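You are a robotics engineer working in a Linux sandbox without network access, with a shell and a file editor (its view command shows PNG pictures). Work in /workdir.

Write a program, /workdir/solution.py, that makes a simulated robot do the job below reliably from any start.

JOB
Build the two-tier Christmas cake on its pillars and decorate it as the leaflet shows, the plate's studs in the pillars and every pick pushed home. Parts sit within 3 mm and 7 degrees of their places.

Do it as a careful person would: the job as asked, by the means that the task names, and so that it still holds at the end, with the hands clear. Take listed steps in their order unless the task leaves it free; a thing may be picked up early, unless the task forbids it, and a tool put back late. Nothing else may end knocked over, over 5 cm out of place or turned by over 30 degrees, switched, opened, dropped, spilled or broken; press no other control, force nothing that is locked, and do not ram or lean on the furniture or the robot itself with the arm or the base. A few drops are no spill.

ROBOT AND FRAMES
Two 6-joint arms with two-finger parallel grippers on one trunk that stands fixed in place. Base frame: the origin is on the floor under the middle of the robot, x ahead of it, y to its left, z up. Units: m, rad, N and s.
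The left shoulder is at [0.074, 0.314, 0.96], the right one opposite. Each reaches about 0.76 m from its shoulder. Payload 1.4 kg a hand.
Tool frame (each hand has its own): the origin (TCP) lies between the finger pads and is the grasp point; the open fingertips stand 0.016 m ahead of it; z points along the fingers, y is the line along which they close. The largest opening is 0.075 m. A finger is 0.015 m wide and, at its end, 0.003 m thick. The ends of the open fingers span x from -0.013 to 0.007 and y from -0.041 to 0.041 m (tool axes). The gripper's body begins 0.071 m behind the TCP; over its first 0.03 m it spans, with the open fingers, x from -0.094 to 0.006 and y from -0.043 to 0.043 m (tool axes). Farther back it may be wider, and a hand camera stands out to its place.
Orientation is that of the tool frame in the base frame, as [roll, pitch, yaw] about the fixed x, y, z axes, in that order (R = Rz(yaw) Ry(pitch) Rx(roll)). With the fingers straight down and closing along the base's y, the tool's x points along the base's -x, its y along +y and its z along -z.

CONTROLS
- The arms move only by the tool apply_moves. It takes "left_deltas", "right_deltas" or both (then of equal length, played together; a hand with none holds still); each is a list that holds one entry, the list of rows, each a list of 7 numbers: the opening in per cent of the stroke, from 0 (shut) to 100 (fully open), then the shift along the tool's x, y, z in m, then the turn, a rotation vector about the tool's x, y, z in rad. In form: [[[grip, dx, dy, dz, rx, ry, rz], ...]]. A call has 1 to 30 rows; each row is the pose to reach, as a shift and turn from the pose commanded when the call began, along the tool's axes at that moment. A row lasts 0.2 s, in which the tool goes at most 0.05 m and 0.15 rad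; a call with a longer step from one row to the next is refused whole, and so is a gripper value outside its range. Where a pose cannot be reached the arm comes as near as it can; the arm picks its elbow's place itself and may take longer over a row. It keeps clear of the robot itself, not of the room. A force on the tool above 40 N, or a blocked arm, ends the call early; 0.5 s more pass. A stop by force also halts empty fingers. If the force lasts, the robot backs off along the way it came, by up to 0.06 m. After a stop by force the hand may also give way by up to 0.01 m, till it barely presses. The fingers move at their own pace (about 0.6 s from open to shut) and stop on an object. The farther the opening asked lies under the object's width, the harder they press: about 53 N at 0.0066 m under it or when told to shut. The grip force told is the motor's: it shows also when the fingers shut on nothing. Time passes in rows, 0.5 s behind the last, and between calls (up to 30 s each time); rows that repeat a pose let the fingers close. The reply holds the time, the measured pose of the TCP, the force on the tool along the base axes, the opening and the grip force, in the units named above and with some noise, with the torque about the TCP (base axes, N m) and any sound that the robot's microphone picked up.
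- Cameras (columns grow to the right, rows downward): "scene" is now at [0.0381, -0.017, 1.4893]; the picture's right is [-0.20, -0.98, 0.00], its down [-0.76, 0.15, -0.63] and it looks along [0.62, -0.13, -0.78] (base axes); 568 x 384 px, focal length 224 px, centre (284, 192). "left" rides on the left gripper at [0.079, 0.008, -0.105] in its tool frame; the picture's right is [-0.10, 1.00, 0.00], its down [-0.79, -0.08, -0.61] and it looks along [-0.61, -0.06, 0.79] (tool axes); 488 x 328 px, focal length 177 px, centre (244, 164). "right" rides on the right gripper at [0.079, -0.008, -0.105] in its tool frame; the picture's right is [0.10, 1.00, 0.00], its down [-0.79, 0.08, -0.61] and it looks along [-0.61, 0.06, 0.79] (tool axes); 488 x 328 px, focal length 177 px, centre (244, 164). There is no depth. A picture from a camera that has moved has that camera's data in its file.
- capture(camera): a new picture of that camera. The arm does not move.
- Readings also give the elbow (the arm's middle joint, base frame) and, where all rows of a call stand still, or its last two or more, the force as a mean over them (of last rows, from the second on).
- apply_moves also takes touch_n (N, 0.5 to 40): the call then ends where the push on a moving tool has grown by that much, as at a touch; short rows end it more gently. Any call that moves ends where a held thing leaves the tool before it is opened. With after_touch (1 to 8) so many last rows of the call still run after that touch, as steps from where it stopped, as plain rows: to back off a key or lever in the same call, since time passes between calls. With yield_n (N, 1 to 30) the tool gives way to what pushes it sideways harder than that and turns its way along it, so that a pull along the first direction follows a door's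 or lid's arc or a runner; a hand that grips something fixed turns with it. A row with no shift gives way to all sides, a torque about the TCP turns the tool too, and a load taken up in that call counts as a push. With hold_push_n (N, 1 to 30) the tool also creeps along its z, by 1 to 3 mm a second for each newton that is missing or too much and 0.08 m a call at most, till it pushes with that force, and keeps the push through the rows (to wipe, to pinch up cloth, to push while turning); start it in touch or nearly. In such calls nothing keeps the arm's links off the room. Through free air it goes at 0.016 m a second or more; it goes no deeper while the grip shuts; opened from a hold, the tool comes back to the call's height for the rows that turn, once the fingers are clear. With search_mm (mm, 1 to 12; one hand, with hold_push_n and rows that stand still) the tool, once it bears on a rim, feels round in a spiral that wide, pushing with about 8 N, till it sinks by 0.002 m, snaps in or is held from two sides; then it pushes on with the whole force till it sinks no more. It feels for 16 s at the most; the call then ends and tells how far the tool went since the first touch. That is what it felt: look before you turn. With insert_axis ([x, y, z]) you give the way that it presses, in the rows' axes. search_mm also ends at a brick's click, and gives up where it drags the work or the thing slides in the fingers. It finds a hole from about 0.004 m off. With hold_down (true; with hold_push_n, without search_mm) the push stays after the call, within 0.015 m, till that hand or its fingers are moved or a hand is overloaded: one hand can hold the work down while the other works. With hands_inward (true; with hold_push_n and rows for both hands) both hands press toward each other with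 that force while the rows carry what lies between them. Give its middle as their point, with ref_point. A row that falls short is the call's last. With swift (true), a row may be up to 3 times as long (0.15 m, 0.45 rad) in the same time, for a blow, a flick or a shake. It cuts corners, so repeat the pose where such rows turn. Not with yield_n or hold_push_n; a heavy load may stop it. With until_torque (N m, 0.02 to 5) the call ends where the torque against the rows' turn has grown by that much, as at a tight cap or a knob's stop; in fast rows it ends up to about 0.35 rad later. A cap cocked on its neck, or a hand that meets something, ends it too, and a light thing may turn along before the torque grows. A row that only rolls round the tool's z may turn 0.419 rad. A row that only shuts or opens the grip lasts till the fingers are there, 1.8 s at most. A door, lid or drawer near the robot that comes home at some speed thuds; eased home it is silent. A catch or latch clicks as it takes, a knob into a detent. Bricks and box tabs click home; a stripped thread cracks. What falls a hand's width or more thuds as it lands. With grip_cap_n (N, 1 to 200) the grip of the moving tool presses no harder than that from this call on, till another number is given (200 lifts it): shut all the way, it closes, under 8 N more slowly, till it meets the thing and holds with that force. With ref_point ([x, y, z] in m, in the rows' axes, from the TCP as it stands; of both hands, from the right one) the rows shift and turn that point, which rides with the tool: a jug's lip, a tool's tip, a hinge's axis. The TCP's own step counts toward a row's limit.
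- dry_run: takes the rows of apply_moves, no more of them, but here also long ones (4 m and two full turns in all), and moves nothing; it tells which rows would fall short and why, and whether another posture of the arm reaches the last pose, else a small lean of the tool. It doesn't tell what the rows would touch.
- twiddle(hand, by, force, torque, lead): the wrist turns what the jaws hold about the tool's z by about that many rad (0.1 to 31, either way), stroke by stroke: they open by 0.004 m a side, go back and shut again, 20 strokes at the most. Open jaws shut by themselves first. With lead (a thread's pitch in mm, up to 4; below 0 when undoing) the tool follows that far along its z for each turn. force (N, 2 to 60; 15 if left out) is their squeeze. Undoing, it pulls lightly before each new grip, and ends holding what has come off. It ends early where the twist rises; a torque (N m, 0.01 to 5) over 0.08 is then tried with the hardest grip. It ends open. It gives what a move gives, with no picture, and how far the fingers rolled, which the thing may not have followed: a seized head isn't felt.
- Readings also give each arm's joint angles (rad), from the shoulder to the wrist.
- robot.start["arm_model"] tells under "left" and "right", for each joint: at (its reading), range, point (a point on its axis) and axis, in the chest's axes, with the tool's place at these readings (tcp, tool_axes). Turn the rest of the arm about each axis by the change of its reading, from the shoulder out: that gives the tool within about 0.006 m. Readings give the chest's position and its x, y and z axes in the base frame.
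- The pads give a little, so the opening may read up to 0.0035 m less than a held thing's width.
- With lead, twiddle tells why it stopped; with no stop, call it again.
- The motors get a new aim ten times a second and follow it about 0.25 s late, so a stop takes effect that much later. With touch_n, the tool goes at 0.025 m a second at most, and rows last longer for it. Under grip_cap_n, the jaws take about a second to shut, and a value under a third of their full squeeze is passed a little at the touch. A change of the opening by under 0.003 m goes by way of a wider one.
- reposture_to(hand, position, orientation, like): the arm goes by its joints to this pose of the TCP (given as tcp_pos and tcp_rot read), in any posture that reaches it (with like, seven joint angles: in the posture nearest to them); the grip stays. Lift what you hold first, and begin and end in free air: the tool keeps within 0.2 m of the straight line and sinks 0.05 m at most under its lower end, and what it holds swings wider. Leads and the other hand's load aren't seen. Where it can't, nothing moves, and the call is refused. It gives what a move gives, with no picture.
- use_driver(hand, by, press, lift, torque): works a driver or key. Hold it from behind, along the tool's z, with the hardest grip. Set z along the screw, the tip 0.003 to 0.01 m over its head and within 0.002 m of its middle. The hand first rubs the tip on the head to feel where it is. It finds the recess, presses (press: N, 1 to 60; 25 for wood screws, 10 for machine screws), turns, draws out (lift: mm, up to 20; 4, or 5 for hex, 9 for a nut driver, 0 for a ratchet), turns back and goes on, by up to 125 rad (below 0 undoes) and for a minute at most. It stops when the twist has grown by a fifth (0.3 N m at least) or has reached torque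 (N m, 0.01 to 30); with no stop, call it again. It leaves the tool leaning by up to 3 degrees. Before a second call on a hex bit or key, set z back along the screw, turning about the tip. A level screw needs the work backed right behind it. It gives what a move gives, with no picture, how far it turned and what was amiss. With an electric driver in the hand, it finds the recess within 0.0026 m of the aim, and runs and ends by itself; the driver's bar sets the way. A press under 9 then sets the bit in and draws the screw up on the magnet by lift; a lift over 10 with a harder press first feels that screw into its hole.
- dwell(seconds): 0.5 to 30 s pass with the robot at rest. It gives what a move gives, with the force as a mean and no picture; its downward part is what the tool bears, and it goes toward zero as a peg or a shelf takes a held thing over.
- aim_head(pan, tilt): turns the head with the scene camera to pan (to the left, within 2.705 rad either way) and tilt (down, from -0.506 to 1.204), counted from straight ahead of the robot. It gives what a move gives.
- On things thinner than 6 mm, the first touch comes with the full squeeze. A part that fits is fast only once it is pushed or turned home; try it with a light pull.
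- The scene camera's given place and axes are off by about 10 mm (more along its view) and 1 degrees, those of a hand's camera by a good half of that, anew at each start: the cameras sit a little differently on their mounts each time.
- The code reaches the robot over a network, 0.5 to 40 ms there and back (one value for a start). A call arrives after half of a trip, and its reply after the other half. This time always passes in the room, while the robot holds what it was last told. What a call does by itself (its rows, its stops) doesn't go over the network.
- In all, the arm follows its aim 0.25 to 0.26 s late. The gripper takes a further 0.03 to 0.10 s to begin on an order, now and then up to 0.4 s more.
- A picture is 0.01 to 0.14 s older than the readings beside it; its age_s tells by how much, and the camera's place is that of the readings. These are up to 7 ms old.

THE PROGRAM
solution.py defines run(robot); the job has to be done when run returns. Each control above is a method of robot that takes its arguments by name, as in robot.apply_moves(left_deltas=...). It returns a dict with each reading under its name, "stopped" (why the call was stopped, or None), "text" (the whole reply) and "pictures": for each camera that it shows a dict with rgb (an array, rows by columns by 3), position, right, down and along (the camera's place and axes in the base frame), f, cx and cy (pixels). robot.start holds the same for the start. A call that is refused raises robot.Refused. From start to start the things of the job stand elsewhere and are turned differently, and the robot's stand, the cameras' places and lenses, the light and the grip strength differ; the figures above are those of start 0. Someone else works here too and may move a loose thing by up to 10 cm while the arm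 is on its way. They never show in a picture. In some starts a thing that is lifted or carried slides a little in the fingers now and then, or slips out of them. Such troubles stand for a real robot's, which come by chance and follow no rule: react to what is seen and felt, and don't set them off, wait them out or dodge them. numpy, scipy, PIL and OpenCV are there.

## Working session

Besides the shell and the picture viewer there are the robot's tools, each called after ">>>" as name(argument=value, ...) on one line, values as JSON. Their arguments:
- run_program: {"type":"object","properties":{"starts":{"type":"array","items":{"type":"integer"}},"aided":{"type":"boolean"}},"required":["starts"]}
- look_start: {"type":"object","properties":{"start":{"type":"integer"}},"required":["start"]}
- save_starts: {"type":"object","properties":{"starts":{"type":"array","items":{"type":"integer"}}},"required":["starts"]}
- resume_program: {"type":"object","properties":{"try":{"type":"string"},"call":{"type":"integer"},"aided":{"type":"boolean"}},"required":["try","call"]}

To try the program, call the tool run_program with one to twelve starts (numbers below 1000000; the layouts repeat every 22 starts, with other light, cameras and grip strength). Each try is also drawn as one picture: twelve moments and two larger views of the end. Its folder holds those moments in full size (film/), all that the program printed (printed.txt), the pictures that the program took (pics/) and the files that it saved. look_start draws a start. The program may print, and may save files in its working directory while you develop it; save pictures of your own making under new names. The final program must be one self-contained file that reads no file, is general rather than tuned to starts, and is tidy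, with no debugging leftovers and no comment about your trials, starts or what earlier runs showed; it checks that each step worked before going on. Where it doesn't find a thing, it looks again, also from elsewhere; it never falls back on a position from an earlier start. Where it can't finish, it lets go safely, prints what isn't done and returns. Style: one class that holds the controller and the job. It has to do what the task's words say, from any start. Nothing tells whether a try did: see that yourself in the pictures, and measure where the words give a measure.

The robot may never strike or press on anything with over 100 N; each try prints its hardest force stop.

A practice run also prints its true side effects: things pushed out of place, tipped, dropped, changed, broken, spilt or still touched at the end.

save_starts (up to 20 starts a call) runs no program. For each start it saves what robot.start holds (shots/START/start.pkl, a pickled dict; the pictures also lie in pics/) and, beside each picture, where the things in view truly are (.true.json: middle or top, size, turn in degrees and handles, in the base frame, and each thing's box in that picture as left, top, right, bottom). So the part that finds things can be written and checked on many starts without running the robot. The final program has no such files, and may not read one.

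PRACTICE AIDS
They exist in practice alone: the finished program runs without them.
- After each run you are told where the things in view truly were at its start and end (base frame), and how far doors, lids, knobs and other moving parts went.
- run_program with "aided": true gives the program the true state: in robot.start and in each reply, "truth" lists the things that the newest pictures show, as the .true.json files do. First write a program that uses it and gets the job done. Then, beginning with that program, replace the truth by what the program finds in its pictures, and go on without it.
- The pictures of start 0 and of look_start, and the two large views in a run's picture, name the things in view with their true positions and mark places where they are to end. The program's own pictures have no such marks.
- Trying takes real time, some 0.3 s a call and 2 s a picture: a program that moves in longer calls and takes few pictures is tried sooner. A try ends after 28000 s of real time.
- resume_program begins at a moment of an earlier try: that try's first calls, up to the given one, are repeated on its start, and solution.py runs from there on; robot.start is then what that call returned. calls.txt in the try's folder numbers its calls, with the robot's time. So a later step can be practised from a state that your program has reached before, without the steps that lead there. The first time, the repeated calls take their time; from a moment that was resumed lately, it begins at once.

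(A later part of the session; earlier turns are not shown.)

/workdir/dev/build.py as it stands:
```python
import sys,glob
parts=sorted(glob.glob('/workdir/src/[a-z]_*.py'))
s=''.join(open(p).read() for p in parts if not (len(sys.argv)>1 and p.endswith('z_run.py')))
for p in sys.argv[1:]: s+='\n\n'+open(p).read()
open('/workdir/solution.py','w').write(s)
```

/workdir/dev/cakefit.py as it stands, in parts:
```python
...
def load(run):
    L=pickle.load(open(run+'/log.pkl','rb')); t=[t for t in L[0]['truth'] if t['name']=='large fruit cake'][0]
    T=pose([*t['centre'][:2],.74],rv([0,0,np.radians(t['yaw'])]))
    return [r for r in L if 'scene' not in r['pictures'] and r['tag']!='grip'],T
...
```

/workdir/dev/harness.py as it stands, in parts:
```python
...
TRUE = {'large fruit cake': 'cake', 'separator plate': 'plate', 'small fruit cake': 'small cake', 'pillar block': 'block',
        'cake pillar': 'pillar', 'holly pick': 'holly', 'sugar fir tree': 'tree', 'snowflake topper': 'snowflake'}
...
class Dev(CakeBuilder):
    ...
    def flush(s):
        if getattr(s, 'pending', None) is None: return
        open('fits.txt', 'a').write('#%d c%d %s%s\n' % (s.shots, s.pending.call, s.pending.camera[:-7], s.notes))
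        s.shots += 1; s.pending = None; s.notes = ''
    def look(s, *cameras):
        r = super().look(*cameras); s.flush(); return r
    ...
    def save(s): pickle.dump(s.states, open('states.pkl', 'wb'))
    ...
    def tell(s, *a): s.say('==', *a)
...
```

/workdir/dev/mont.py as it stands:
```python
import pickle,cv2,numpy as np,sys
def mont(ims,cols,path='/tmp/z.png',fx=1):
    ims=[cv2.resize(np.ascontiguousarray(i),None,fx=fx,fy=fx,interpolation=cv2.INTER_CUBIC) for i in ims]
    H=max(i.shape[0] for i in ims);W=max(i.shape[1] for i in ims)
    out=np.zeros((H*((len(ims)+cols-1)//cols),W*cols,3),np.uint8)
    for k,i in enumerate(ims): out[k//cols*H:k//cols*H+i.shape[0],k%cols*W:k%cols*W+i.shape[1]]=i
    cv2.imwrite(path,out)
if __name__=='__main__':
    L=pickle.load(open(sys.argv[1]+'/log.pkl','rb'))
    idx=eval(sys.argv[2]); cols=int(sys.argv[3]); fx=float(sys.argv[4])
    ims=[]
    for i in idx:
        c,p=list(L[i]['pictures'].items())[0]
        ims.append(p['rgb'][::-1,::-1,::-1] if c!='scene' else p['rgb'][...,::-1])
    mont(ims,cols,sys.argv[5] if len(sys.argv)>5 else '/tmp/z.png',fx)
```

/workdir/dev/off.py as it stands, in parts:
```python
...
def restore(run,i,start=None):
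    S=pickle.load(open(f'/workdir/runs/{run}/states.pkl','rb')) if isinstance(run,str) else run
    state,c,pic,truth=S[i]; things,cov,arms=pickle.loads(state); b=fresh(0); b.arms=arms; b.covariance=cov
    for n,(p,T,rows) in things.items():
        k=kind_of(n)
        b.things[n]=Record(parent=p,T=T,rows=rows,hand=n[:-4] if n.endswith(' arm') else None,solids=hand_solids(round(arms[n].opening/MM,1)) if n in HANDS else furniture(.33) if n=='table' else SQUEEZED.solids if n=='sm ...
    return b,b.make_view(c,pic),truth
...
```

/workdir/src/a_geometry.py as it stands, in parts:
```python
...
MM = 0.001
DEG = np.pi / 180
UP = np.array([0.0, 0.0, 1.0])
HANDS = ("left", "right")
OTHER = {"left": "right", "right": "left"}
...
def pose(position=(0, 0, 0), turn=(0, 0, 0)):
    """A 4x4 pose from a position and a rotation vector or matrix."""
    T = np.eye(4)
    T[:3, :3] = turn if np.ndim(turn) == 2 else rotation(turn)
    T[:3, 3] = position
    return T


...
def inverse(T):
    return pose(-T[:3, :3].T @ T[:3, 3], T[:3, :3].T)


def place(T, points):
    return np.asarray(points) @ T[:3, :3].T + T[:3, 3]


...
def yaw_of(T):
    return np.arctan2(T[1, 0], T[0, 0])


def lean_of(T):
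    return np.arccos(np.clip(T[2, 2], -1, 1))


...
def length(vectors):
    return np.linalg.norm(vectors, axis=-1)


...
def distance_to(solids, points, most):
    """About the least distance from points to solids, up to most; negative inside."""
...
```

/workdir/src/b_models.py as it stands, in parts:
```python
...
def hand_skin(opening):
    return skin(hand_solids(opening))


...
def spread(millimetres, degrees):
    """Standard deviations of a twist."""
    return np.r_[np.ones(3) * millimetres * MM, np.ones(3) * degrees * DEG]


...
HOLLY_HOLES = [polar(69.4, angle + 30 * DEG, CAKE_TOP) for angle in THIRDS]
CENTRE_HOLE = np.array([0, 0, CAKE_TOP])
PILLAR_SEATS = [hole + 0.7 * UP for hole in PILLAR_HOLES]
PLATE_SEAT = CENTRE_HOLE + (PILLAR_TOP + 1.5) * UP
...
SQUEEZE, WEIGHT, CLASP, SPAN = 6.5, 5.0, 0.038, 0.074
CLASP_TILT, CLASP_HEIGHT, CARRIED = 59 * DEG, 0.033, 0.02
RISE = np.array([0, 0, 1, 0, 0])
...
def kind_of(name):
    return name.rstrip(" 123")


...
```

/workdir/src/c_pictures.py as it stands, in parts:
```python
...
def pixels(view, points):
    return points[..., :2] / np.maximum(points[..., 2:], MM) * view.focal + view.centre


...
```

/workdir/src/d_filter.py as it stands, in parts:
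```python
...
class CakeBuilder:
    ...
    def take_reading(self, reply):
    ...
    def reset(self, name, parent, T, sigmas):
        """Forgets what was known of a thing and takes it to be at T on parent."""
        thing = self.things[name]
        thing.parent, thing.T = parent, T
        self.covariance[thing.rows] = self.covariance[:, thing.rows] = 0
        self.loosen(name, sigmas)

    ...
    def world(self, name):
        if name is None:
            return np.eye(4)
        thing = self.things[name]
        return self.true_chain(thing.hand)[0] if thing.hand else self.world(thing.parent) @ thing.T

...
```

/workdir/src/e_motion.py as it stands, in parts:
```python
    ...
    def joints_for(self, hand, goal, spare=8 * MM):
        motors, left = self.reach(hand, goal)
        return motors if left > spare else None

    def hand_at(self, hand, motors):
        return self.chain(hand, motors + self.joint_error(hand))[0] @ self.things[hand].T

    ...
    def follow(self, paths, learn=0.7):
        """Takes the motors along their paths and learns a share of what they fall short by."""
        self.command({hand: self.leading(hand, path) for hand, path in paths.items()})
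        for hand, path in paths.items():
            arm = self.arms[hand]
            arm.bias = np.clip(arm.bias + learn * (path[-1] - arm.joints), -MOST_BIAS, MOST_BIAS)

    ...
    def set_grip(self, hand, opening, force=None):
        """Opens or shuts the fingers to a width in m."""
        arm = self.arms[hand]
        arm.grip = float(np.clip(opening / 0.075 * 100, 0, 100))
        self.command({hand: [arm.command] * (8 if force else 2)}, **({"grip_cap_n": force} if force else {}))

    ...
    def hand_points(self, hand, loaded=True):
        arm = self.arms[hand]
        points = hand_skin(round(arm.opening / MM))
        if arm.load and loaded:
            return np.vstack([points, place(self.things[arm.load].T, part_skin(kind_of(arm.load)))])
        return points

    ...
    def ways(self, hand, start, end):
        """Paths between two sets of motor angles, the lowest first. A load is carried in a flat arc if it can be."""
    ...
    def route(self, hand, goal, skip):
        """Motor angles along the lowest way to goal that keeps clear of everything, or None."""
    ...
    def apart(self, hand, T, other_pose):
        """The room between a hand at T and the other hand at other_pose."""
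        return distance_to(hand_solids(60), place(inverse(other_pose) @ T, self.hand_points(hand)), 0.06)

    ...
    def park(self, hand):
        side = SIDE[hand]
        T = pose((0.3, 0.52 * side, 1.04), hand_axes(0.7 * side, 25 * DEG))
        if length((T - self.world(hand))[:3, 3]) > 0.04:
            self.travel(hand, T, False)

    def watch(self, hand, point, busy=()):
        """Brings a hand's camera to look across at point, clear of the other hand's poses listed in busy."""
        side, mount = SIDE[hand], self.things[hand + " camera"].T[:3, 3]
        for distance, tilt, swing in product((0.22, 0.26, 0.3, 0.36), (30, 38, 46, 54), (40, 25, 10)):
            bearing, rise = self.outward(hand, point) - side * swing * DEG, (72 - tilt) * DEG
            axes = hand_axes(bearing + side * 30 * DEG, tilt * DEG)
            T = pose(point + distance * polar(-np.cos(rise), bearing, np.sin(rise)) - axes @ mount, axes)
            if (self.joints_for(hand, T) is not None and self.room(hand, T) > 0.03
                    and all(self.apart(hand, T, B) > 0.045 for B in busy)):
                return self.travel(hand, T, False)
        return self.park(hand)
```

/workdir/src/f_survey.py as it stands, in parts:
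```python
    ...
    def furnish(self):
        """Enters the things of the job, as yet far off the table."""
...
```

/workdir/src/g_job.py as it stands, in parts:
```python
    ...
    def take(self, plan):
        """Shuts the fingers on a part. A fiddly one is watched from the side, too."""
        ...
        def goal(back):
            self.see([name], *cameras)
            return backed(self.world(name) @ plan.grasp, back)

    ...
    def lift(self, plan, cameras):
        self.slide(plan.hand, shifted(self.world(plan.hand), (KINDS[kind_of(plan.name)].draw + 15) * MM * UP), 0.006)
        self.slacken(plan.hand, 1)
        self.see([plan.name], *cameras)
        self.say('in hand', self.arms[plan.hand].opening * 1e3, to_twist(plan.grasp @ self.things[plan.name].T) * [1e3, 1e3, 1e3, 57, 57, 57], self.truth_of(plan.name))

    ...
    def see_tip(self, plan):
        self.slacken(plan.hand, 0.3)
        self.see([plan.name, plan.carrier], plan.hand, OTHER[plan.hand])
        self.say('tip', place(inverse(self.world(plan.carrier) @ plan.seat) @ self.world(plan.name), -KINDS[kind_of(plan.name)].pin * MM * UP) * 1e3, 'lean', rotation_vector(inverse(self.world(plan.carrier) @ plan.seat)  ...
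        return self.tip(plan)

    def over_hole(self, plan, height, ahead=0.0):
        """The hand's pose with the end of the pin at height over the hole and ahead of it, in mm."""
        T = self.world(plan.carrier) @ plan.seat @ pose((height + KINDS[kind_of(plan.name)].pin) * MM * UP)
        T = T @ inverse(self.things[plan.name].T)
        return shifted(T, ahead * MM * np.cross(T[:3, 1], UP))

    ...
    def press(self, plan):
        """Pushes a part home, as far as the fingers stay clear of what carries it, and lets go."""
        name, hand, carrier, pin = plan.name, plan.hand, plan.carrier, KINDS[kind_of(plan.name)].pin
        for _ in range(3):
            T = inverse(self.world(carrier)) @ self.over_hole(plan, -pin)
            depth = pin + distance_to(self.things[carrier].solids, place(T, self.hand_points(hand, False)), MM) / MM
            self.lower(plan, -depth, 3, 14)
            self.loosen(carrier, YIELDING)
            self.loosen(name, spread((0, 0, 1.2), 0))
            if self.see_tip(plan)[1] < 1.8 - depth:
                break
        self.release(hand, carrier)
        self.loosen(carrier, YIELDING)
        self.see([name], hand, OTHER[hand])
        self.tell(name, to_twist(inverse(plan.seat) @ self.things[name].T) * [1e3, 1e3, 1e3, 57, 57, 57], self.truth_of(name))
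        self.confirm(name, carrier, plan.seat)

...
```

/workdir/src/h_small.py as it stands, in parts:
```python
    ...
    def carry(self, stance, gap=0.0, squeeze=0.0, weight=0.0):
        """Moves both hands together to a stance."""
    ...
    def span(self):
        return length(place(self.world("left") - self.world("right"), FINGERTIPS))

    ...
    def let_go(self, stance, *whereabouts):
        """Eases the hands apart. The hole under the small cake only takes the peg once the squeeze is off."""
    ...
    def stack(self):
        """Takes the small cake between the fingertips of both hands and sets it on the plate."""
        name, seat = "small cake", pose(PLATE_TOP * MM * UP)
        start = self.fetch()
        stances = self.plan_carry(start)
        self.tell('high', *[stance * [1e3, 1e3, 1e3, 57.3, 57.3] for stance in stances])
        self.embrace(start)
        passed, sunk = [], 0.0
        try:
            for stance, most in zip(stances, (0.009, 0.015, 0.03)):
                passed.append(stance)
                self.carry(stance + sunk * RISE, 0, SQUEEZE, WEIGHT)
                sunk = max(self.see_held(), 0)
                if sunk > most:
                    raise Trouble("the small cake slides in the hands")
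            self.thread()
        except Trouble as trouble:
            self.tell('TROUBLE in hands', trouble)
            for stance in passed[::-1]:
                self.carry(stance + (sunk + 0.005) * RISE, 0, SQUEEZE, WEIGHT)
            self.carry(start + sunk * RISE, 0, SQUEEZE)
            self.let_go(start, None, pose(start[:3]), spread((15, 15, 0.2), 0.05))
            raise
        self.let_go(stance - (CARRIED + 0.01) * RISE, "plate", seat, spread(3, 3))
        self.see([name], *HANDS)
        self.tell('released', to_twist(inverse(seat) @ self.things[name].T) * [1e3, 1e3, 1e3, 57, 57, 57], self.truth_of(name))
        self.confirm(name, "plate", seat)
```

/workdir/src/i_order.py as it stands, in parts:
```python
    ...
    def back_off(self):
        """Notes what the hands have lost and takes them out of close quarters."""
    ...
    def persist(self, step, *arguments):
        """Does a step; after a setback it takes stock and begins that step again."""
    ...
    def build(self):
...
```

```bash
cd /workdir && cat > /tmp/r2.py <<'E'
exec(open('/workdir/dev/off.py').read())
import re
run=sys.argv[1]; idx=int(sys.argv[2])
S=pickle.load(open(f'/workdir/runs/{run}/states.pkl','rb')); out=[]
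l=[l for l in open(f'/workdir/runs/{run}/log.txt') if 'in hand' in l][idx]
m=re.match(r'#(\d+) c\d+ in hand',l)
b,v,t=restore(S,int(m[1])-1); h=[h for h in HANDS if b.arms[h].load][0]; n=b.arms[h].load; k=kind_of(n)
done=[b.things[x].T[:3,3] for x in b.things if b.things[x].parent=='cake']
holes={'tree':[CENTRE_HOLE],'holly':HOLLY_HOLES,'pillar':PILLAR_SEATS,'plate':[PLATE_SEAT]}[k]
holes=[x for x in sorted(holes,key=lambda hole: -length(place(b.world("cake"), hole * MM) - b.arms["left"].points[0])) if all(length(x*MM-d)>.01 for d in done)]
plan=b.plan([n],'cake',pose(holes[0]*MM)); goal=b.over_hole(plan,20)
print(run,n,h,b.world(n)[:3,3]*1e3,goal[:3,3]*1e3,180-lean_of(goal)/DEG,'blockyaw',yaw_of(b.world('block'))/DEG)
for i,path in enumerate(b.ways(h,b.arms[h].joints,b.joints_for(h,goal,0))):
    if i not in (0,7,8,9): continue
    o=[]
    for j in path[::2]:
        T=b.hand_at(h,j); P=place(T,b.hand_points(h)); r=[]
        for name,th in b.things.items():
            if th.solids and name not in (*HANDS,n):
                Q=place(inverse(b.world(name)),P); nh=len(hand_skin(round(b.arms[h].opening/MM)))
                r+= [(distance_to(th.solids,Q[:nh],.04),name[:2]+'H'),(distance_to(th.solids,Q[nh:],.04),name[:2]+'L')]
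        o.append('%s%.0f(z%.0f)'%(min(r)[1],min(r)[0]*1e3,T[2,3]*1e3))
    print(i,' '.join(o))
E
python3 /tmp/r2.py 043_start35 0; python3 /tmp/r2.py 043_start42 0;  python3 /tmp/r2.py 043_start35 1; python3 /tmp/r2.py 043_start23 4
```

```text
043_start35 tree left [498.2 320.4 808.4] [628.9 17.4 889.1] 45.65953369528728 blockyaw -90.50087119262506
0 blL13(z831) blL16(z834) piL14(z841) piH-8(z849) piH-5(z858) piH10(z867) caL10(z875) caL13(z882) caL17(z886) caL20(z889)
7 blL15(z833) snL23(z844) piH12(z858) piH-5(z873) piH-0(z887) piH28(z898) caL36(z904) caL35(z904) caL31(z900) caL24(z893)
8 blL15(z833) snL22(z843) snL15(z856) piH15(z871) piH-5(z886) piH22(z899) blH40(z906) caL38(z908) caL34(z903) caL25(z894)
9 blL15(z833) snL21(z842) snL13(z855) snL8(z870) piH14(z886) piH30(z899) blH40(z909) blH40(z911) caL37(z906) caL26(z895)
043_start42 tree left [526.5 309.7 808.6] [620.5 -0.8 890.0] 45.697672935290996 blockyaw -117.69099585110217
0 blL13(z832) blL17(z836) piH-3(z843) piH-6(z852) piH7(z862) caL24(z872) caL10(z880) caL16(z886) caL20(z890)
7 blL16(z835) blL28(z847) piH-7(z862) piH-6(z878) piH24(z892) blH40(z901) caL34(z904) caL32(z902) caL24(z894)
8 blL16(z835) snL24(z846) piH19(z861) piH-1(z877) piL7(z892) blH40(z903) caL37(z907) caL34(z904) caL25(z895)
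9 blL16(z835) snL17(z846) snL10(z860) piH12(z876) piL-7(z892) piH23(z904) caL40(z910) caL37(z907) caL26(z896)
043_start35 holly 1 left [433.2 347.2 812.1] [636.2 -50.1 884.6] 55.85741744619435 blockyaw -90.4398749615
0 blL16(z830) blL19(z832) blL23(z837) snL20(z843) piH12(z850) piH-7(z858) piH3(z865) caL7(z871) trL11(z876) trL3(z880) caL19(z883) caL20(z884)
7 blL18(z831) blL25(z838) blL35(z848) snL29(z860) piH10(z874) piH-6(z886) piH24(z896) caL38(z902) trL23(z904) trL10(z902) trH25(z896) caL23(z888)
8 blL17(z831) blL23(z837) hoL30(z846) snL27(z858) snL23(z872) piH-7(z885) piH21(z897) blH40(z904) trL30(z907) trL4(z905) trL24(z898) caL24(z889)
9 blL17(z831) blL23(z836) hoL28(z845) snH28(z856) snL16(z870) piL22(z884) piH30(z897) blH40(z907) trH40(z911) trL-2(z909) trL22(z901) caL25(z890)
043_start23 pillar 1 left [567.7 328.1 862.1] [550.3 -96.8 979.6] 55.234666816122015 blockyaw -77.02005759295493
0 blL12(z919) blL15(z923) piL-8(z929) piL-7(z937) piL23(z946) blH40(z954) caL10(z963) caL11(z970) trL2(z975) caL19(z978) caL21(z980)
7 blL15(z922) piL16(z933) piL-8(z947) piL-1(z961) piL28(z974) blH40(z984) hoL29(z991) trL30(z993) trL4(z991) trL22(z986) caL21(z980)
8 blL14(z922) piL20(z932) piL-2(z945) piL10(z960) piL23(z973) blH40(z985) hoL31(z993) hoL29(z996) trL-3(z994) trL20(z988) caL21(z980)
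9 blL14(z922) blL24(z932) piL14(z944) piL29(z958) snL27(z972) blH40(z985) hoL37(z995) hoL27(z999) trL-3(z998) trL18(z990) caL21(z980)
```

```bash
cd /workdir && python3 - <<'E'
p='src/e_motion.py'; s=open(p).read()
s=s.replace('''    def watch(self, hand, point, busy=()):
        """Brings a hand's camera to look across at point, clear of the other hand's poses listed in busy."""''','''    def watch(self, hand, point, busy=(), tilts=(30, 38, 46, 54)):
        """Brings a hand's camera to look across at point, clear of the other hand's poses listed in busy."""''')
s=s.replace("product((0.22, 0.26, 0.3, 0.36), (30, 38, 46, 54), (40, 25, 10))","product((0.22, 0.26, 0.3, 0.36), tilts, (40, 25, 10))")
open(p,'w').write(s)
E
cat > /tmp/t9.py <<'E'
def run(robot):
    b = Dev(robot)
    rnd = np.random.default_rng(int(robot.start['left_tcp_pos'][0] * 1e6 + robot.start['right_tcp_pos'][1] * 1e4) % 100000)
    drops = []
    try:
        b.furnish(); b.persist(b.size_up)
        seen = []
        for kind, hole in (('tree', CENTRE_HOLE), ('holly', HOLLY_HOLES[0]), ('holly', HOLLY_HOLES[1]), ('holly', HOLLY_HOLES[2]), ('pillar', PILLAR_SEATS[1]), ('snowflake', CENTRE_HOLE)):
            try:
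                names = [n for n in b.things if kind_of(n) == kind and b.things[n].parent == 'block']
                plan = b.plan(names, 'cake', pose(hole * MM)); h, n = plan.hand, plan.name
                cams = b.take(plan); b.lift(plan, cams)
                plan = b.plan([n], 'cake', pose(hole * MM))
                path = b.route(h, b.over_hole(plan, 20), HANDS)
                if min(b.apart(h, b.hand_at(h, j), b.world(OTHER[h])) for j in path) < 0.04: b.park(OTHER[h])
                k = int(rnd.uniform(0.15, 0.9) * len(path))
                b.follow({h: path[:k]})
                at = b.world(n)[:3, 3]
                b.set_grip(h, 0.06); b.arms[h].load = None
                b.reset(n, None, pose((5, 0, 0)), spread(1, 1))
                b.take_reading(b.robot.dwell(seconds=3))
                for hand in HANDS: b.park(hand)
                first = len(b.states)
                b.look('scene')
                c = [t for t in b.robot.truth if TRUE.get(t['name']) == kind and t['tilt'] > 3 and all(length(np.array(t['centre']) - s) > 0.006 for s in seen)]
                if not c:
                    b.tell('DROP', n, at * 1e3, 'not seen'); continue
                t = min(c, key=lambda t: length(np.array(t['centre']) - at)); p = np.array(t['centre']); seen.append(p)
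                b.tell('DROP', n, at * 1e3, '->', p * 1e3, 'tilt', t['tilt'], 'yaw', t['yaw'], 'size', t['size'])
                if p[2] > 0.7:
                    near = 'left' if p[1] > -0.05 else 'right'
                    b.watch(near, p, tilts=(5, 15, 30, 45)); b.look(near)
                    b.watch(OTHER[near], p, [b.world(near)]); b.look(OTHER[near])
                drops.append(dict(name=n, at=at, truth=t, states=list(range(first, len(b.states)))))
            except Trouble as e:
                b.tell('TROUBLE', e)
                b.back_off()
                if b.lost: b.reset(b.lost, None, pose((5, 0, 0)), spread(1, 1)); b.lost = None
                for hand, arm in b.arms.items():
                    if arm.load:
                        b.set_grip(hand, 0.06); b.reset(arm.load, None, pose((5, 0, 0)), spread(1, 1)); arm.load = None
    except Trouble as e:
        b.tell('GAVE UP', e, b.reading['time'])
    finally:
        b.flush(); b.save(); pickle.dump(drops, open('drops.pkl', 'wb'))
E
python3 dev/build.py dev/harness.py /tmp/t9.py && python3 dev/names.py
```

```text
undefined set()
self.? set()
unused {'__getattr__', 'felt', 'resumed', 'build', 'run'}
```

>>> run_program(starts=[1,2,3,4,5,6,8,9,12,13], aided=true)

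```text
start 1: the program ran to its end; ended at 457 s after 216 calls; force stops 0; side effects: none; picture: runs/050_start1/film.png
truly, at the start (base frame, m): large fruit cake middle [0.556, -0.041, 0.783], turned -65.0 degrees; cake pillar middle [0.571, 0.332, 0.817], turned -77.0 degrees; holly pick middle [0.429, 0.293, 0.773], turned -77.0 degrees; cake pillar middle [0.585, 0.273, 0.817], turned -77.0 degrees; holly pick middle [0.442, 0.236, 0.773], turned -37.0 degrees; cake pillar middle [0.598, 0.215, 0.817], turned -77.0 degrees; holly pick middle [0.454, 0.178, 0.773], turned 3.0 degrees; sugar fir tree middle [0.498, 0.284, 0.792], turned -77.0 degrees; separator plate middle [0.472, -0.405, 0.763], turned -70.0 degrees; small fruit cake middle [0.633, -0.276, 0.77], turned -95.0 degrees; snowflake topper middle [0.514, 0.216, 0.789], turned -77.0 degrees; pillar block middle [0.517, 0.257, 0.758], turned -77.0 degrees
truly, at the end (base frame, m): large fruit cake middle [0.556, -0.041, 0.783], turned -65.0 degrees; cake pillar middle [0.564, 0.13, 0.751], turned 125.0 degrees; holly pick middle [0.553, 0.147, 0.758], turned -130.0 degrees; cake pillar middle [0.585, 0.273, 0.817], turned -77.0 degrees; holly pick middle [0.465, 0.247, 0.793], turned 93.0 degrees; cake pillar middle [0.599, 0.215, 0.817], turned -77.0 degrees; holly pick middle [0.574, 0.165, 0.759], turned -120.0 degrees; sugar fir tree middle [0.589, -0.043, 0.84], turned -136.0 degrees; separator plate middle [0.472, -0.405, 0.763], turned -70.0 degrees; small fruit cake middle [0.633, -0.276, 0.77], turned -95.0 degrees; snowflake topper middle [0.468, 0.134, 0.745], turned -50.0 degrees; pillar block middle [0.517, 0.257, 0.758], turned -77.0 degrees; two-tier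 fruitcake leaflet middle [0.892, -0.012, 0.873], turned -106.0 degrees

start 2: the program ran to its end; ended at 391 s after 187 calls; force stops 0; side effects: none; picture: runs/050_start2/film.png
truly, at the start (base frame, m): large fruit cake middle [0.598, -0.034, 0.783], turned -73.0 degrees; cake pillar middle [0.634, 0.291, 0.817], turned -111.0 degrees; holly pick middle [0.495, 0.34, 0.773], turned -111.0 degrees; cake pillar middle [0.612, 0.235, 0.817], turned -111.0 degrees; holly pick middle [0.473, 0.286, 0.773], turned -71.0 degrees; cake pillar middle [0.59, 0.179, 0.817], turned -111.0 degrees; holly pick middle [0.45, 0.232, 0.773], turned -31.0 degrees; sugar fir tree middle [0.546, 0.293, 0.792], turned -111.0 degrees; separator plate middle [0.466, -0.339, 0.763], turned -94.0 degrees; small fruit cake middle [0.717, -0.264, 0.77], turned -73.0 degrees; snowflake topper middle [0.521, 0.228, 0.789], turned -111.0 degrees; pillar block middle [0.547, 0.261, 0.758], turned -111.0 degrees
truly, at the end (base frame, m): large fruit cake middle [0.598, -0.034, 0.783], turned -73.0 degrees; cake pillar middle [0.361, -0.052, 0.751], turned -82.0 degrees; holly pick middle [0.495, 0.34, 0.773], turned -111.0 degrees; cake pillar middle [0.612, 0.235, 0.817], turned -111.0 degrees; holly pick middle [0.484, 0.054, 0.757], turned 168.0 degrees; cake pillar middle [0.591, 0.18, 0.817], turned -111.0 degrees; holly pick middle [0.172, -0.034, 0.064], turned -143.0 degrees; sugar fir tree middle [0.716, 0.111, 0.753], turned -26.0 degrees; separator plate middle [0.466, -0.339, 0.763], turned -94.0 degrees; small fruit cake middle [0.717, -0.264, 0.77], turned -73.0 degrees; snowflake topper middle [0.386, 0.126, 0.745], turned -56.0 degrees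; pillar block middle [0.547, 0.261, 0.758], turned -111.0 degrees

start 3: the program ran to its end; ended at 439 s after 221 calls; force stops 0; side effects: tc pillar2 on the floor; picture: runs/050_start3/film.png
truly, at the start (base frame, m): large fruit cake middle [0.551, -0.042, 0.783], turned -107.0 degrees; cake pillar middle [0.598, 0.283, 0.817], turned -109.0 degrees; holly pick middle [0.458, 0.327, 0.773], turned -109.0 degrees; cake pillar middle [0.578, 0.226, 0.817], turned -109.0 degrees; holly pick middle [0.438, 0.272, 0.773], turned -69.0 degrees; cake pillar middle [0.559, 0.17, 0.817], turned -109.0 degrees; holly pick middle [0.417, 0.217, 0.773], turned -29.0 degrees; sugar fir tree middle [0.511, 0.282, 0.792], turned -109.0 degrees; separator plate middle [0.488, -0.303, 0.763], turned -106.0 degrees; small fruit cake middle [0.671, -0.292, 0.77], turned -128.0 degrees; snowflake topper middle [0.488, 0.215, 0.789], turned -109.0 degrees; pillar block middle [0.512, 0.249, 0.758], turned -109.0 degrees
truly, at the end (base frame, m): large fruit cake middle [0.551, -0.042, 0.783], turned -107.0 degrees; cake pillar middle [0.598, 0.283, 0.817], turned -109.0 degrees; holly pick middle [0.489, 0.179, 0.793], turned 157.0 degrees; cake pillar middle [0.578, 0.226, 0.817], turned -109.0 degrees; holly pick middle [0.555, 0.099, 0.757], turned 92.0 degrees; cake pillar middle [0.624, -0.63, 0.011], turned -35.0 degrees; holly pick middle [0.537, 0.005, 0.842], turned -19.0 degrees; sugar fir tree middle [0.537, 0.219, 0.789], turned -173.0 degrees; separator plate middle [0.488, -0.303, 0.763], turned -106.0 degrees; small fruit cake middle [0.671, -0.292, 0.77], turned -128.0 degrees; snowflake topper middle [0.541, -0.033, 0.832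], turned -94.0 degrees; pillar block middle [0.512, 0.249, 0.758], turned -109.0 degrees; two-tier fruitcake leaflet middle [0.903, -0.135, 0.873], turned -89.0 degrees

start 4: the program ran to its end; ended at 419 s after 212 calls; force stops 0; side effects: none; picture: runs/050_start4/film.png
truly, at the start (base frame, m): large fruit cake middle [0.539, -0.044, 0.783], turned -70.0 degrees; cake pillar middle [0.604, 0.307, 0.817], turned -87.0 degrees; holly pick middle [0.458, 0.295, 0.773], turned -87.0 degrees; cake pillar middle [0.607, 0.247, 0.817], turned -87.0 degrees; holly pick middle [0.46, 0.237, 0.773], turned -47.0 degrees; cake pillar middle [0.61, 0.187, 0.817], turned -87.0 degrees; holly pick middle [0.461, 0.178, 0.773], turned -7.0 degrees; sugar fir tree middle [0.524, 0.273, 0.792], turned -87.0 degrees; separator plate middle [0.541, -0.447, 0.763], turned -102.0 degrees; small fruit cake middle [0.679, -0.271, 0.77], turned -102.0 degrees; snowflake topper middle [0.527, 0.203, 0.789], turned -87.0 degrees; pillar block middle [0.537, 0.243, 0.758], turned -87.0 degrees
truly, at the end (base frame, m): large fruit cake middle [0.539, -0.044, 0.783], turned -70.0 degrees; cake pillar middle [0.586, -0.03, 0.837], turned -172.0 degrees; holly pick middle [0.503, 0.207, 0.794], turned 34.0 degrees; cake pillar middle [0.607, 0.247, 0.817], turned -87.0 degrees; holly pick middle [0.471, 0.212, 0.788], turned -23.0 degrees; cake pillar middle [0.61, 0.187, 0.817], turned -87.0 degrees; holly pick middle [0.54, -0.033, 0.845], turned 70.0 degrees; sugar fir tree middle [0.652, 0.129, 0.753], turned 65.0 degrees; separator plate middle [0.541, -0.447, 0.763], turned -102.0 degrees; small fruit cake middle [0.679, -0.271, 0.77],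 turned -102.0 degrees; snowflake topper middle [0.489, 0.086, 0.745], turned -119.0 degrees; pillar block middle [0.537, 0.243, 0.758], turned -87.0 degrees; two-tier fruitcake leaflet middle [0.887, 0.04, 0.873], turned -85.0 degrees

start 5: the program ran to its end; ended at 467 s after 224 calls; force stops 0; side effects: none; picture: runs/050_start5/film.png
truly, at the start (base frame, m): large fruit cake middle [0.564, -0.054, 0.783], turned -108.0 degrees; cake pillar middle [0.577, 0.324, 0.817], turned -85.0 degrees; holly pick middle [0.431, 0.306, 0.773], turned -85.0 degrees; cake pillar middle [0.582, 0.264, 0.817], turned -85.0 degrees; holly pick middle [0.435, 0.248, 0.773], turned -45.0 degrees; cake pillar middle [0.587, 0.204, 0.817], turned -85.0 degrees; holly pick middle [0.438, 0.189, 0.773], turned -5.0 degrees; sugar fir tree middle [0.498, 0.287, 0.792], turned -85.0 degrees; separator plate middle [0.463, -0.41, 0.763], turned -98.0 degrees; small fruit cake middle [0.627, -0.3, 0.77], turned -74.0 degrees; snowflake topper middle [0.504, 0.217, 0.789], turned -85.0 degrees; pillar block middle [0.512, 0.258, 0.758], turned -85.0 degrees
truly, at the end (base frame, m): large fruit cake middle [0.564, -0.054, 0.783], turned -108.0 degrees; cake pillar middle [0.577, 0.323, 0.817], turned -85.0 degrees; holly pick middle [0.45, 0.286, 0.789], turned 137.0 degrees; cake pillar middle [0.516, 0.316, 0.787], turned 8.0 degrees; cake pillar middle [0.587, 0.204, 0.817], turned -85.0 degrees; holly pick middle [0.392, -0.074, 0.757], turned 98.0 degrees; sugar fir tree middle [0.548, 0.083, 0.753], turned -42.0 degrees; separator plate middle [0.463, -0.41, 0.763], turned -98.0 degrees; small fruit cake middle [0.627, -0.3, 0.77], turned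 -74.0 degrees; snowflake topper middle [0.487, 0.111, 0.745], turned 75.0 degrees; pillar block middle [0.513, 0.258, 0.758], turned -85.0 degrees; two-tier fruitcake leaflet middle [0.872, -0.15, 0.873], turned -76.0 degrees

start 6: the program ran to its end; ended at 481 s after 234 calls; force stops 0; side effects: none; picture: runs/050_start6/film.png
truly, at the start (base frame, m): large fruit cake middle [0.617, -0.05, 0.783], turned -87.0 degrees; cake pillar middle [0.627, 0.241, 0.817], turned -99.0 degrees; holly pick middle [0.481, 0.259, 0.773], turned -99.0 degrees; cake pillar middle [0.617, 0.182, 0.817], turned -99.0 degrees; holly pick middle [0.471, 0.202, 0.773], turned -59.0 degrees; cake pillar middle [0.608, 0.123, 0.817], turned -99.0 degrees; holly pick middle [0.46, 0.144, 0.773], turned -19.0 degrees; sugar fir tree middle [0.541, 0.224, 0.792], turned -99.0 degrees; separator plate middle [0.483, -0.381, 0.763], turned -127.0 degrees; small fruit cake middle [0.66, -0.263, 0.77], turned -72.0 degrees; snowflake topper middle [0.53, 0.155, 0.789], turned -99.0 degrees
truly, at the end (base frame, m): large fruit cake middle [0.617, -0.05, 0.783], turned -87.0 degrees; cake pillar middle [0.627, 0.241, 0.817], turned -99.0 degrees; holly pick middle [0.536, 0.203, 0.793], turned 4.0 degrees; cake pillar middle [0.605, 0.033, 0.838], turned 175.0 degrees; holly pick middle [0.491, -0.016, 0.757], turned -111.0 degrees; cake pillar middle [0.609, 0.122, 0.817], turned -99.0 degrees; holly pick middle [0.502, 0.012, 0.758], turned -144.0 degrees; sugar fir tree middle [0.614, 0.144, 0.788], turned -85.0 degrees; separator plate middle [0.483, -0.381, 0.763], turned -127.0 degrees; small fruit cake middle [0.66, -0.263, 0.77], turned -72.0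 degrees; snowflake topper middle [0.513, 0.029, 0.752], turned -111.0 degrees; pillar block middle [0.548, 0.193, 0.758], turned -99.0 degrees; two-tier fruitcake leaflet middle [0.9, -0.065, 0.873], turned -95.0 degrees

start 8: the program ran to its end; ended at 461 s after 232 calls; force stops 0; side effects: none; picture: runs/050_start8/film.png
truly, at the start (base frame, m): large fruit cake middle [0.568, -0.075, 0.783], turned -85.0 degrees; cake pillar middle [0.634, 0.303, 0.817], turned -97.0 degrees; holly pick middle [0.488, 0.317, 0.773], turned -97.0 degrees; cake pillar middle [0.627, 0.243, 0.817], turned -97.0 degrees; holly pick middle [0.48, 0.259, 0.773], turned -57.0 degrees; cake pillar middle [0.619, 0.184, 0.817], turned -97.0 degrees; holly pick middle [0.471, 0.201, 0.773], turned -17.0 degrees; sugar fir tree middle [0.549, 0.284, 0.792], turned -97.0 degrees; separator plate middle [0.47, -0.36, 0.763], turned -107.0 degrees; small fruit cake middle [0.632, -0.303, 0.77], turned -74.0 degrees; snowflake topper middle [0.54, 0.214, 0.789], turned -97.0 degrees
truly, at the end (base frame, m): large fruit cake middle [0.568, -0.075, 0.783], turned -85.0 degrees; cake pillar middle [0.705, 0.093, 0.751], turned -106.0 degrees; holly pick middle [0.47, 0.232, 0.793], turned 82.0 degrees; cake pillar middle [0.627, 0.243, 0.817], turned -97.0 degrees; holly pick middle [0.434, 0.066, 0.753], turned -64.0 degrees; cake pillar middle [0.619, 0.184, 0.817], turned -97.0 degrees; holly pick middle [0.597, -0.019, 0.844], turned 55.0 degrees; sugar fir tree middle [0.603, 0.173, 0.789], turned -137.0 degrees; separator plate middle [0.47, -0.36, 0.763], turned -107.0 degrees; small fruit cake middle [0.632, -0.303, 0.77], turned -74.0 degrees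; snowflake topper middle [0.593, 0.058, 0.745], turned -83.0 degrees; pillar block middle [0.558, 0.252, 0.758], turned -97.0 degrees; two-tier fruitcake leaflet middle [0.895, -0.124, 0.873], turned -75.0 degrees

start 9: the program ran to its end; ended at 452 s after 220 calls; force stops 0; side effects: none; picture: runs/050_start9/film.png
truly, at the start (base frame, m): large fruit cake middle [0.575, -0.053, 0.783], turned -89.0 degrees; cake pillar middle [0.643, 0.268, 0.817], turned -102.0 degrees; holly pick middle [0.498, 0.294, 0.773], turned -102.0 degrees; cake pillar middle [0.63, 0.209, 0.817], turned -102.0 degrees; holly pick middle [0.485, 0.237, 0.773], turned -62.0 degrees; cake pillar middle [0.618, 0.15, 0.817], turned -102.0 degrees; holly pick middle [0.471, 0.18, 0.773], turned -22.0 degrees; sugar fir tree middle [0.556, 0.256, 0.792], turned -102.0 degrees; separator plate middle [0.531, -0.439, 0.763], turned -121.0 degrees; small fruit cake middle [0.664, -0.27, 0.77], turned -79.0 degrees; snowflake topper middle [0.542, 0.187, 0.789], turned -102.0 degrees
truly, at the end (base frame, m): large fruit cake middle [0.575, -0.053, 0.783], turned -89.0 degrees; cake pillar middle [0.61, 0.071, 0.812], turned -120.0 degrees; holly pick middle [0.643, 0.074, 0.757], turned -88.0 degrees; cake pillar middle [0.63, 0.209, 0.817], turned -106.0 degrees; holly pick middle [0.43, -0.175, 0.753], turned -86.0 degrees; cake pillar middle [0.618, 0.151, 0.817], turned -102.0 degrees; holly pick middle [0.629, 0.099, 0.758], turned -110.0 degrees; sugar fir tree middle [0.611, 0.2, 0.789], turned 12.0 degrees; separator plate middle [0.531, -0.439, 0.763], turned -121.0 degrees; small fruit cake middle [0.664, -0.27, 0.77], turned -79.0 degrees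; snowflake topper middle [0.543, -0.015, 0.832], turned -117.0 degrees; pillar block middle [0.562, 0.224, 0.758], turned -102.0 degrees; two-tier fruitcake leaflet middle [0.865, -0.169, 0.873], turned -94.0 degrees

start 12: the program ran to its end; ended at 463 s after 229 calls; force stops 0; side effects: none; picture: runs/050_start12/film.png
truly, at the start (base frame, m): large fruit cake middle [0.618, -0.038, 0.783], turned -98.0 degrees; cake pillar middle [0.646, 0.291, 0.817], turned -106.0 degrees; holly pick middle [0.503, 0.328, 0.773], turned -106.0 degrees; cake pillar middle [0.629, 0.234, 0.817], turned -106.0 degrees; holly pick middle [0.487, 0.272, 0.773], turned -66.0 degrees; cake pillar middle [0.612, 0.176, 0.817], turned -106.0 degrees; holly pick middle [0.468, 0.216, 0.773], turned -26.0 degrees; sugar fir tree middle [0.559, 0.285, 0.792], turned -106.0 degrees; separator plate middle [0.519, -0.444, 0.763], turned -92.0 degrees; small fruit cake middle [0.603, -0.243, 0.77], turned -87.0 degrees; snowflake topper middle [0.539, 0.218, 0.789], turned -106.0 degrees
truly, at the end (base frame, m): large fruit cake middle [0.618, -0.038, 0.783], turned -98.0 degrees; cake pillar middle [0.646, 0.291, 0.817], turned -106.0 degrees; holly pick middle [0.435, 0.091, 0.757], turned -99.0 degrees; cake pillar middle [0.647, 0.19, 0.848], turned -110.0 degrees; holly pick middle [0.536, 0.152, 0.757], turned -162.0 degrees; cake pillar middle [0.613, 0.176, 0.817], turned -106.0 degrees; holly pick middle [0.433, 0.146, 0.758], turned 87.0 degrees; sugar fir tree middle [0.615, 0.097, 0.752], turned -43.0 degrees; small fruit cake middle [0.603, -0.243, 0.77], turned -87.0 degrees; snowflake topper middle [0.47, 0.103, 0.745], turned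 -111.0 degrees; pillar block middle [0.562, 0.253, 0.758], turned -106.0 degrees; two-tier fruitcake leaflet middle [0.904, -0.027, 0.873], turned -99.0 degrees

start 13: the program ran to its end; ended at 477 s after 253 calls; force stops 0; side effects: none; picture: runs/050_start13/film.png
truly, at the start (base frame, m): large fruit cake middle [0.627, 0.015, 0.783], turned -112.0 degrees; holly pick middle [0.431, 0.344, 0.773], turned -90.0 degrees; cake pillar middle [0.578, 0.288, 0.817], turned -90.0 degrees; holly pick middle [0.431, 0.286, 0.773], turned -50.0 degrees; cake pillar middle [0.578, 0.228, 0.817], turned -90.0 degrees; holly pick middle [0.429, 0.227, 0.773], turned -10.0 degrees; sugar fir tree middle [0.496, 0.319, 0.792], turned -90.0 degrees; separator plate middle [0.476, -0.385, 0.763], turned -55.0 degrees; small fruit cake middle [0.661, -0.222, 0.77], turned -98.0 degrees; snowflake topper middle [0.496, 0.249, 0.789], turned -90.0 degrees; pillar block middle [0.508, 0.289, 0.758], turned -90.0 degrees
truly, at the end (base frame, m): large fruit cake middle [0.627, 0.015, 0.783], turned -112.0 degrees; cake pillar middle [0.579, 0.348, 0.817], turned -90.0 degrees; holly pick middle [0.511, 0.105, 0.757], turned -52.0 degrees; cake pillar middle [0.578, 0.288, 0.817], turned -90.0 degrees; holly pick middle [0.473, 0.256, 0.791], turned -139.0 degrees; cake pillar middle [0.583, 0.163, 0.77], turned 111.0 degrees; holly pick middle [0.465, 0.174, 0.757], turned 116.0 degrees; sugar fir tree middle [0.554, 0.262, 0.789], turned -166.0 degrees; small fruit cake middle [0.661, -0.222, 0.77], turned -98.0 degrees; snowflake topper middle [0.59, 0.059, 0.832], turned -108.0 degrees; pillar block middle [0.508, 0.288, 0.758], turned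 -90.0 degrees; two-tier fruitcake leaflet middle [0.916, -0.075, 0.873], turned -82.0 degrees
```

```bash
cd /workdir; grep -h "DROP\|TROUBLE" runs/050*/log.txt | sed 's/^#[0-9]* c[0-9]* == //; s/DROP //; s/\.[0-9]\b//g; s/size.*//' | sort | cut -c1-110
```

```text
TROUBLE no hand can take the holly to its place
holly 1 [432 275 839] -> [479 178 794] tilt 136 yaw 83 
holly 1 [434 279 829] -> [444 274 784] tilt 59 yaw -165 
holly 1 [456 167 840] -> [503 207 794] tilt 117 yaw 34 
holly 1 [465 271 814] -> [467 223 793] tilt 180 yaw 94 
holly 1 [467 257 832] -> [515 269 793] tilt 180 yaw 7 
holly 1 [486 225 861] -> [526 112 759] tilt 136 yaw -55 
holly 1 [494 181 857] -> [553 147 758] tilt 136 yaw -130 
holly 1 [536 20 888] -> [443 93 757] tilt 180 yaw -127 
holly 1 [608 23 879] -> [635 84 757] tilt 180 yaw -87 
holly 2 [461 213 821] -> [471 212 788] tilt 59 yaw -23 
holly 2 [467 186 830] -> [465 247 793] tilt 180 yaw 93 
holly 2 [467 263 864] -> [473 256 791] tilt 136 yaw -139 
holly 2 [476 134 847] -> [537 198 793] tilt 180 yaw 11 
holly 2 [507 -14 873] -> [450 285 789] tilt 107 yaw 137 
holly 2 [509 -26 874] -> [430 -175 753] tilt 107 yaw -86 
holly 2 [517 71 867] -> [484 54 757] tilt 180 yaw 168 
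holly 2 [518 55 887] -> [555 99 757] tilt 180 yaw 92 
holly 2 [535 123 851] -> [434 66 753] tilt 107 yaw -64 
holly 2 [579 132 886] -> [535 152 757] tilt 180 yaw -161 
holly 3 [464 103 846] -> [590 166 759] tilt 129 yaw -164 
holly 3 [479 183 823] -> [172 -34 64] tilt 136 yaw -143 
holly 3 [500 167 845] -> [465 174 757] tilt 180 yaw 116 
holly 3 [532 65 864] -> [392 -74 757] tilt 180 yaw 98 
holly 3 [540 124 843] -> [535 115 758] tilt 136 yaw 73 
holly 3 [558 29 871] -> [504 7 840] tilt 117 yaw -70 
holly 3 [584 20 866] -> [492 6 755] tilt 136 yaw -154 
holly 3 [590 -49 880] -> [562 -18 844] tilt 180 yaw 98 
holly 3 [596 -27 882] -> [629 99 758] tilt 172 yaw -110 
holly 3 [605 -59 880] -> [597 -19 844] tilt 180 yaw 55 
pillar 1 [557 45 1009] not seen
pillar 1 [598 122 1016] -> [564 129 751] tilt 89 yaw 126 
pillar 1 [616 -59 962] -> [361 -52 751] tilt 89 yaw -82 
pillar 1 [616 65 1003] not seen
pillar 1 [630 144 1010] -> [705 93 751] tilt 89 yaw -106 
pillar 2 [565 241 874] -> [515 316 787] tilt 96 yaw 3 
pillar 2 [614 96 1010] -> [605 33 838] tilt 89 yaw 175 
pillar 2 [648 178 923] not seen
pillar 3 [498 9 926] -> [624 -630 11] tilt 89 yaw -35 
pillar 3 [571 24 934] -> [583 163 770] tilt 106 yaw 111 
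snowflake [525 119 851] -> [489 86 745] tilt 92 yaw -119 
snowflake [525 198 819] -> [386 126 745] tilt 92 yaw -56 
snowflake [535 58 864] -> [468 134 745] tilt 92 yaw -50 
snowflake [539 97 855] -> [487 111 745] tilt 92 yaw 75 
snowflake [555 -0 873] -> [541 -33 832] tilt 92 yaw -94 
snowflake [566 -37 875] -> [543 -15 832] tilt 92 yaw -117 
snowflake [573 33 870] -> [513 29 752] tilt 97 yaw -111 
snowflake [590 67 859] -> [593 58 745] tilt 92 yaw -83 
snowflake [596 36 869] -> [470 103 745] tilt 92 yaw -111 
snowflake [625 52 875] -> [590 59 832] tilt 92 yaw -108 
tree [492 260 843] -> [538 219 789] tilt 102 yaw -173 
tree [512 307 922] -> [553 262 789] tilt 102 yaw -166 
tree [524 28 899] -> [652 129 753] tilt 102 yaw 65 
tree [540 158 879] -> [614 144 788] tilt 102 yaw -84 
tree [545 -9 899] -> [589 -43 840] tilt 102 yaw -136 
tree [559 50 911] -> [543 85 753] tilt 102 yaw -46 
tree [562 214 867] -> [603 173 789] tilt 102 yaw -137 
tree [575 171 876] -> [611 200 789] tilt 102 yaw 12 
tree [587 58 914] -> [608 131 752] tilt 102 yaw 98 
tree [613 28 966] -> [716 111 753] tilt 102 yaw -26 
```

```bash
cd /workdir && cat > /tmp/d0.py <<'E'
exec(open('/workdir/dev/off.py').read())
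def drops(prefix='050'):
    for f in sorted(glob.glob(f'/workdir/runs/{prefix}*/drops.pkl'),key=lambda f:int(f.split('start')[-1].split('/')[0])):
        S=pickle.load(open(f.replace('drops','states'),'rb'))
        for d in pickle.load(open(f,'rb')):
            if d['truth']['centre'][2]>.7: yield f.split('/')[-2],S,d
def crop(b,v,p,mm=45,size=200,im=None):
    q=place(inverse(b.world(v.camera)),np.array(p)); u=pixels(v,q); half=mm*MM*v.focal/length(q)
    raw=(255*(v.image/255)**.8)[...,::-1].astype('u1') if im is None else im
    k=size/2/half; M=np.array([[k,0,size/2-k*u[0]],[0,k,size/2-k*u[1]]])
    return cv2.warpAffine(raw,M,(size,size),flags=cv2.INTER_CUBIC),M
E
cat > /tmp/d1.py <<'E'
exec(open('/tmp/d0.py').read())
ims=[]
for run,S,d in drops():
    if not d['name'].startswith(sys.argv[1]): continue
    for i in d['states'][:2]:
        b,v,t=restore(S,i); im,_=crop(b,v,d['truth']['centre'],40,150); cv2.putText(im,'%s %d'%(run[9:],d['truth']['tilt']),(2,14),0,.45,(0,255,255),1); ims.append(im)
mont(ims[:60],10)
E
python3 /tmp/d1.py holly
```

```text
(no output)
```

View /tmp/z.png

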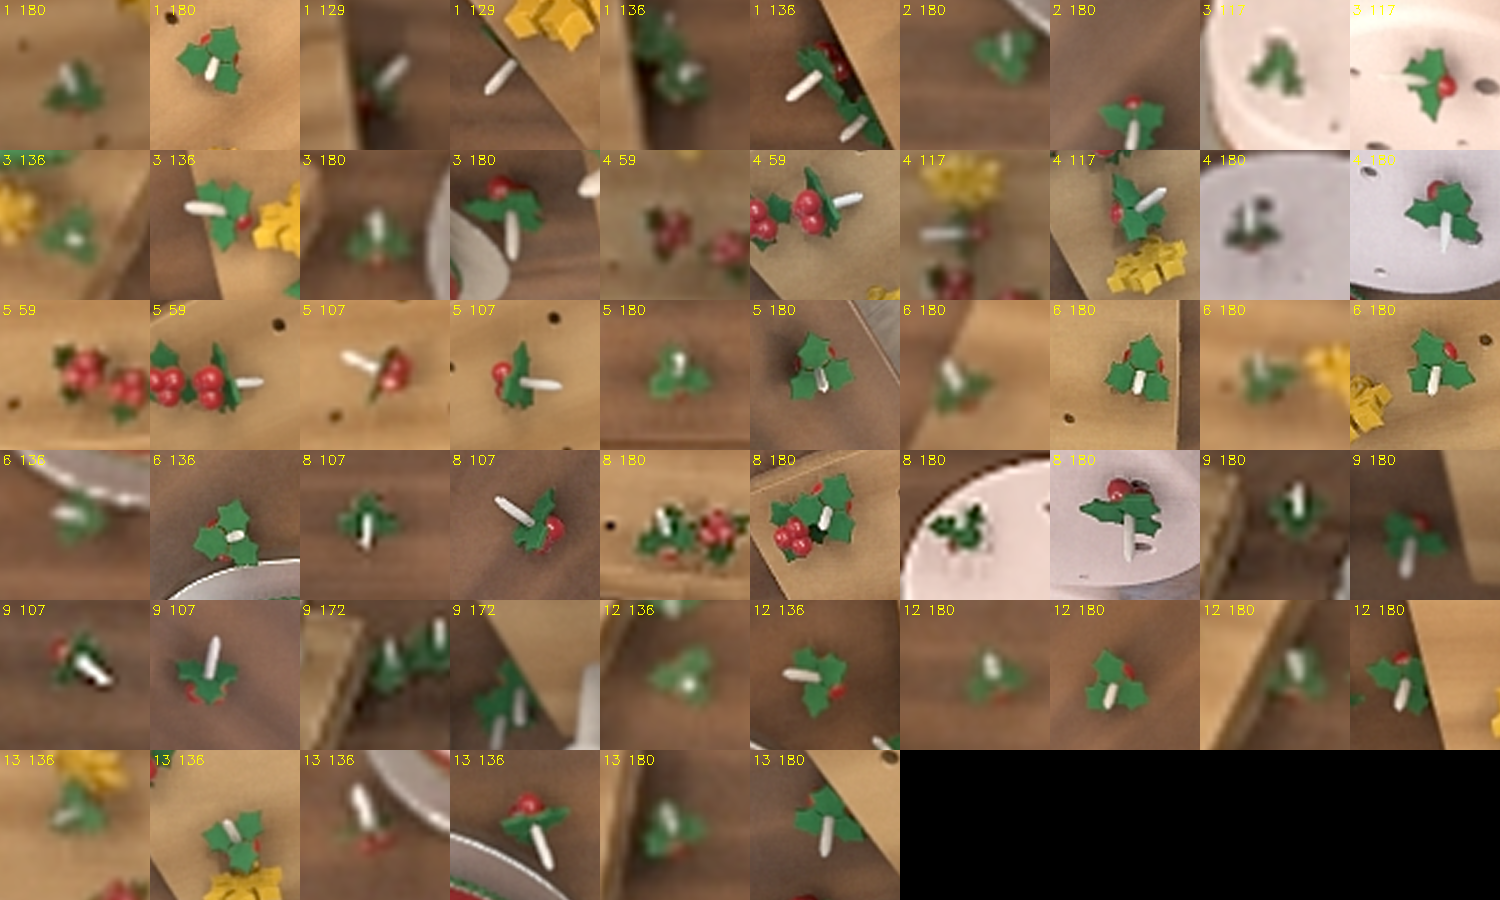

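```bash
cd /workdir && python3 - <<'E'
p='src/g_job.py'; s=open(p).read()
s=s.replace("if self.see_tip(plan)[1] < 1.8 - depth:","if self.see_tip(plan)[1] < 1.5 + 0.015 * pin - depth:")
open(p,'w').write(s)
p='src/h_small.py'; s=open(p).read()
old=s[s.index("        except Trouble as trouble:"):s.index("        self.let_go(stance - (CARRIED")]
new='''        except Trouble as trouble:
            self.tell('TROUBLE in hands', trouble, self.span() * 1e3)
            for stance in [*passed[::-1], start]:
                if self.span() < 0.06:
                    break
                self.carry(stance + (sunk + 0.005 * (stance is not start)) * RISE, 0, SQUEEZE, WEIGHT)
            self.let_go(stance + sunk * RISE, None, pose(start[:3]), spread((15, 15, 0.2), 0.05))
            raise
'''
s=s.replace(old,new); open(p,'w').write(s)
E
cat > /tmp/t10.py <<'E'
class Skip(Dev):
    gone = False
    def recover(s, name):
        s.reset(name, None, pose((5, 0, 0)), spread(1, 1)); s.seated[name] = None; s.gone = True
    def fill(s, *a):
        if s.gone:
            s.gone = False; return
        super().fill(*a)


def run(robot):
    b = Skip(robot)
    try:
        b.build()
    except Trouble as e:
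        b.tell('GAVE UP', e, b.reading['time'])
    finally:
        b.flush(); b.save()
E
python3 dev/build.py dev/harness.py /tmp/t10.py && python3 dev/names.py
```

```text
undefined set()
self.? set()
unused {'resumed', '__getattr__', 'felt', 'run'}
```

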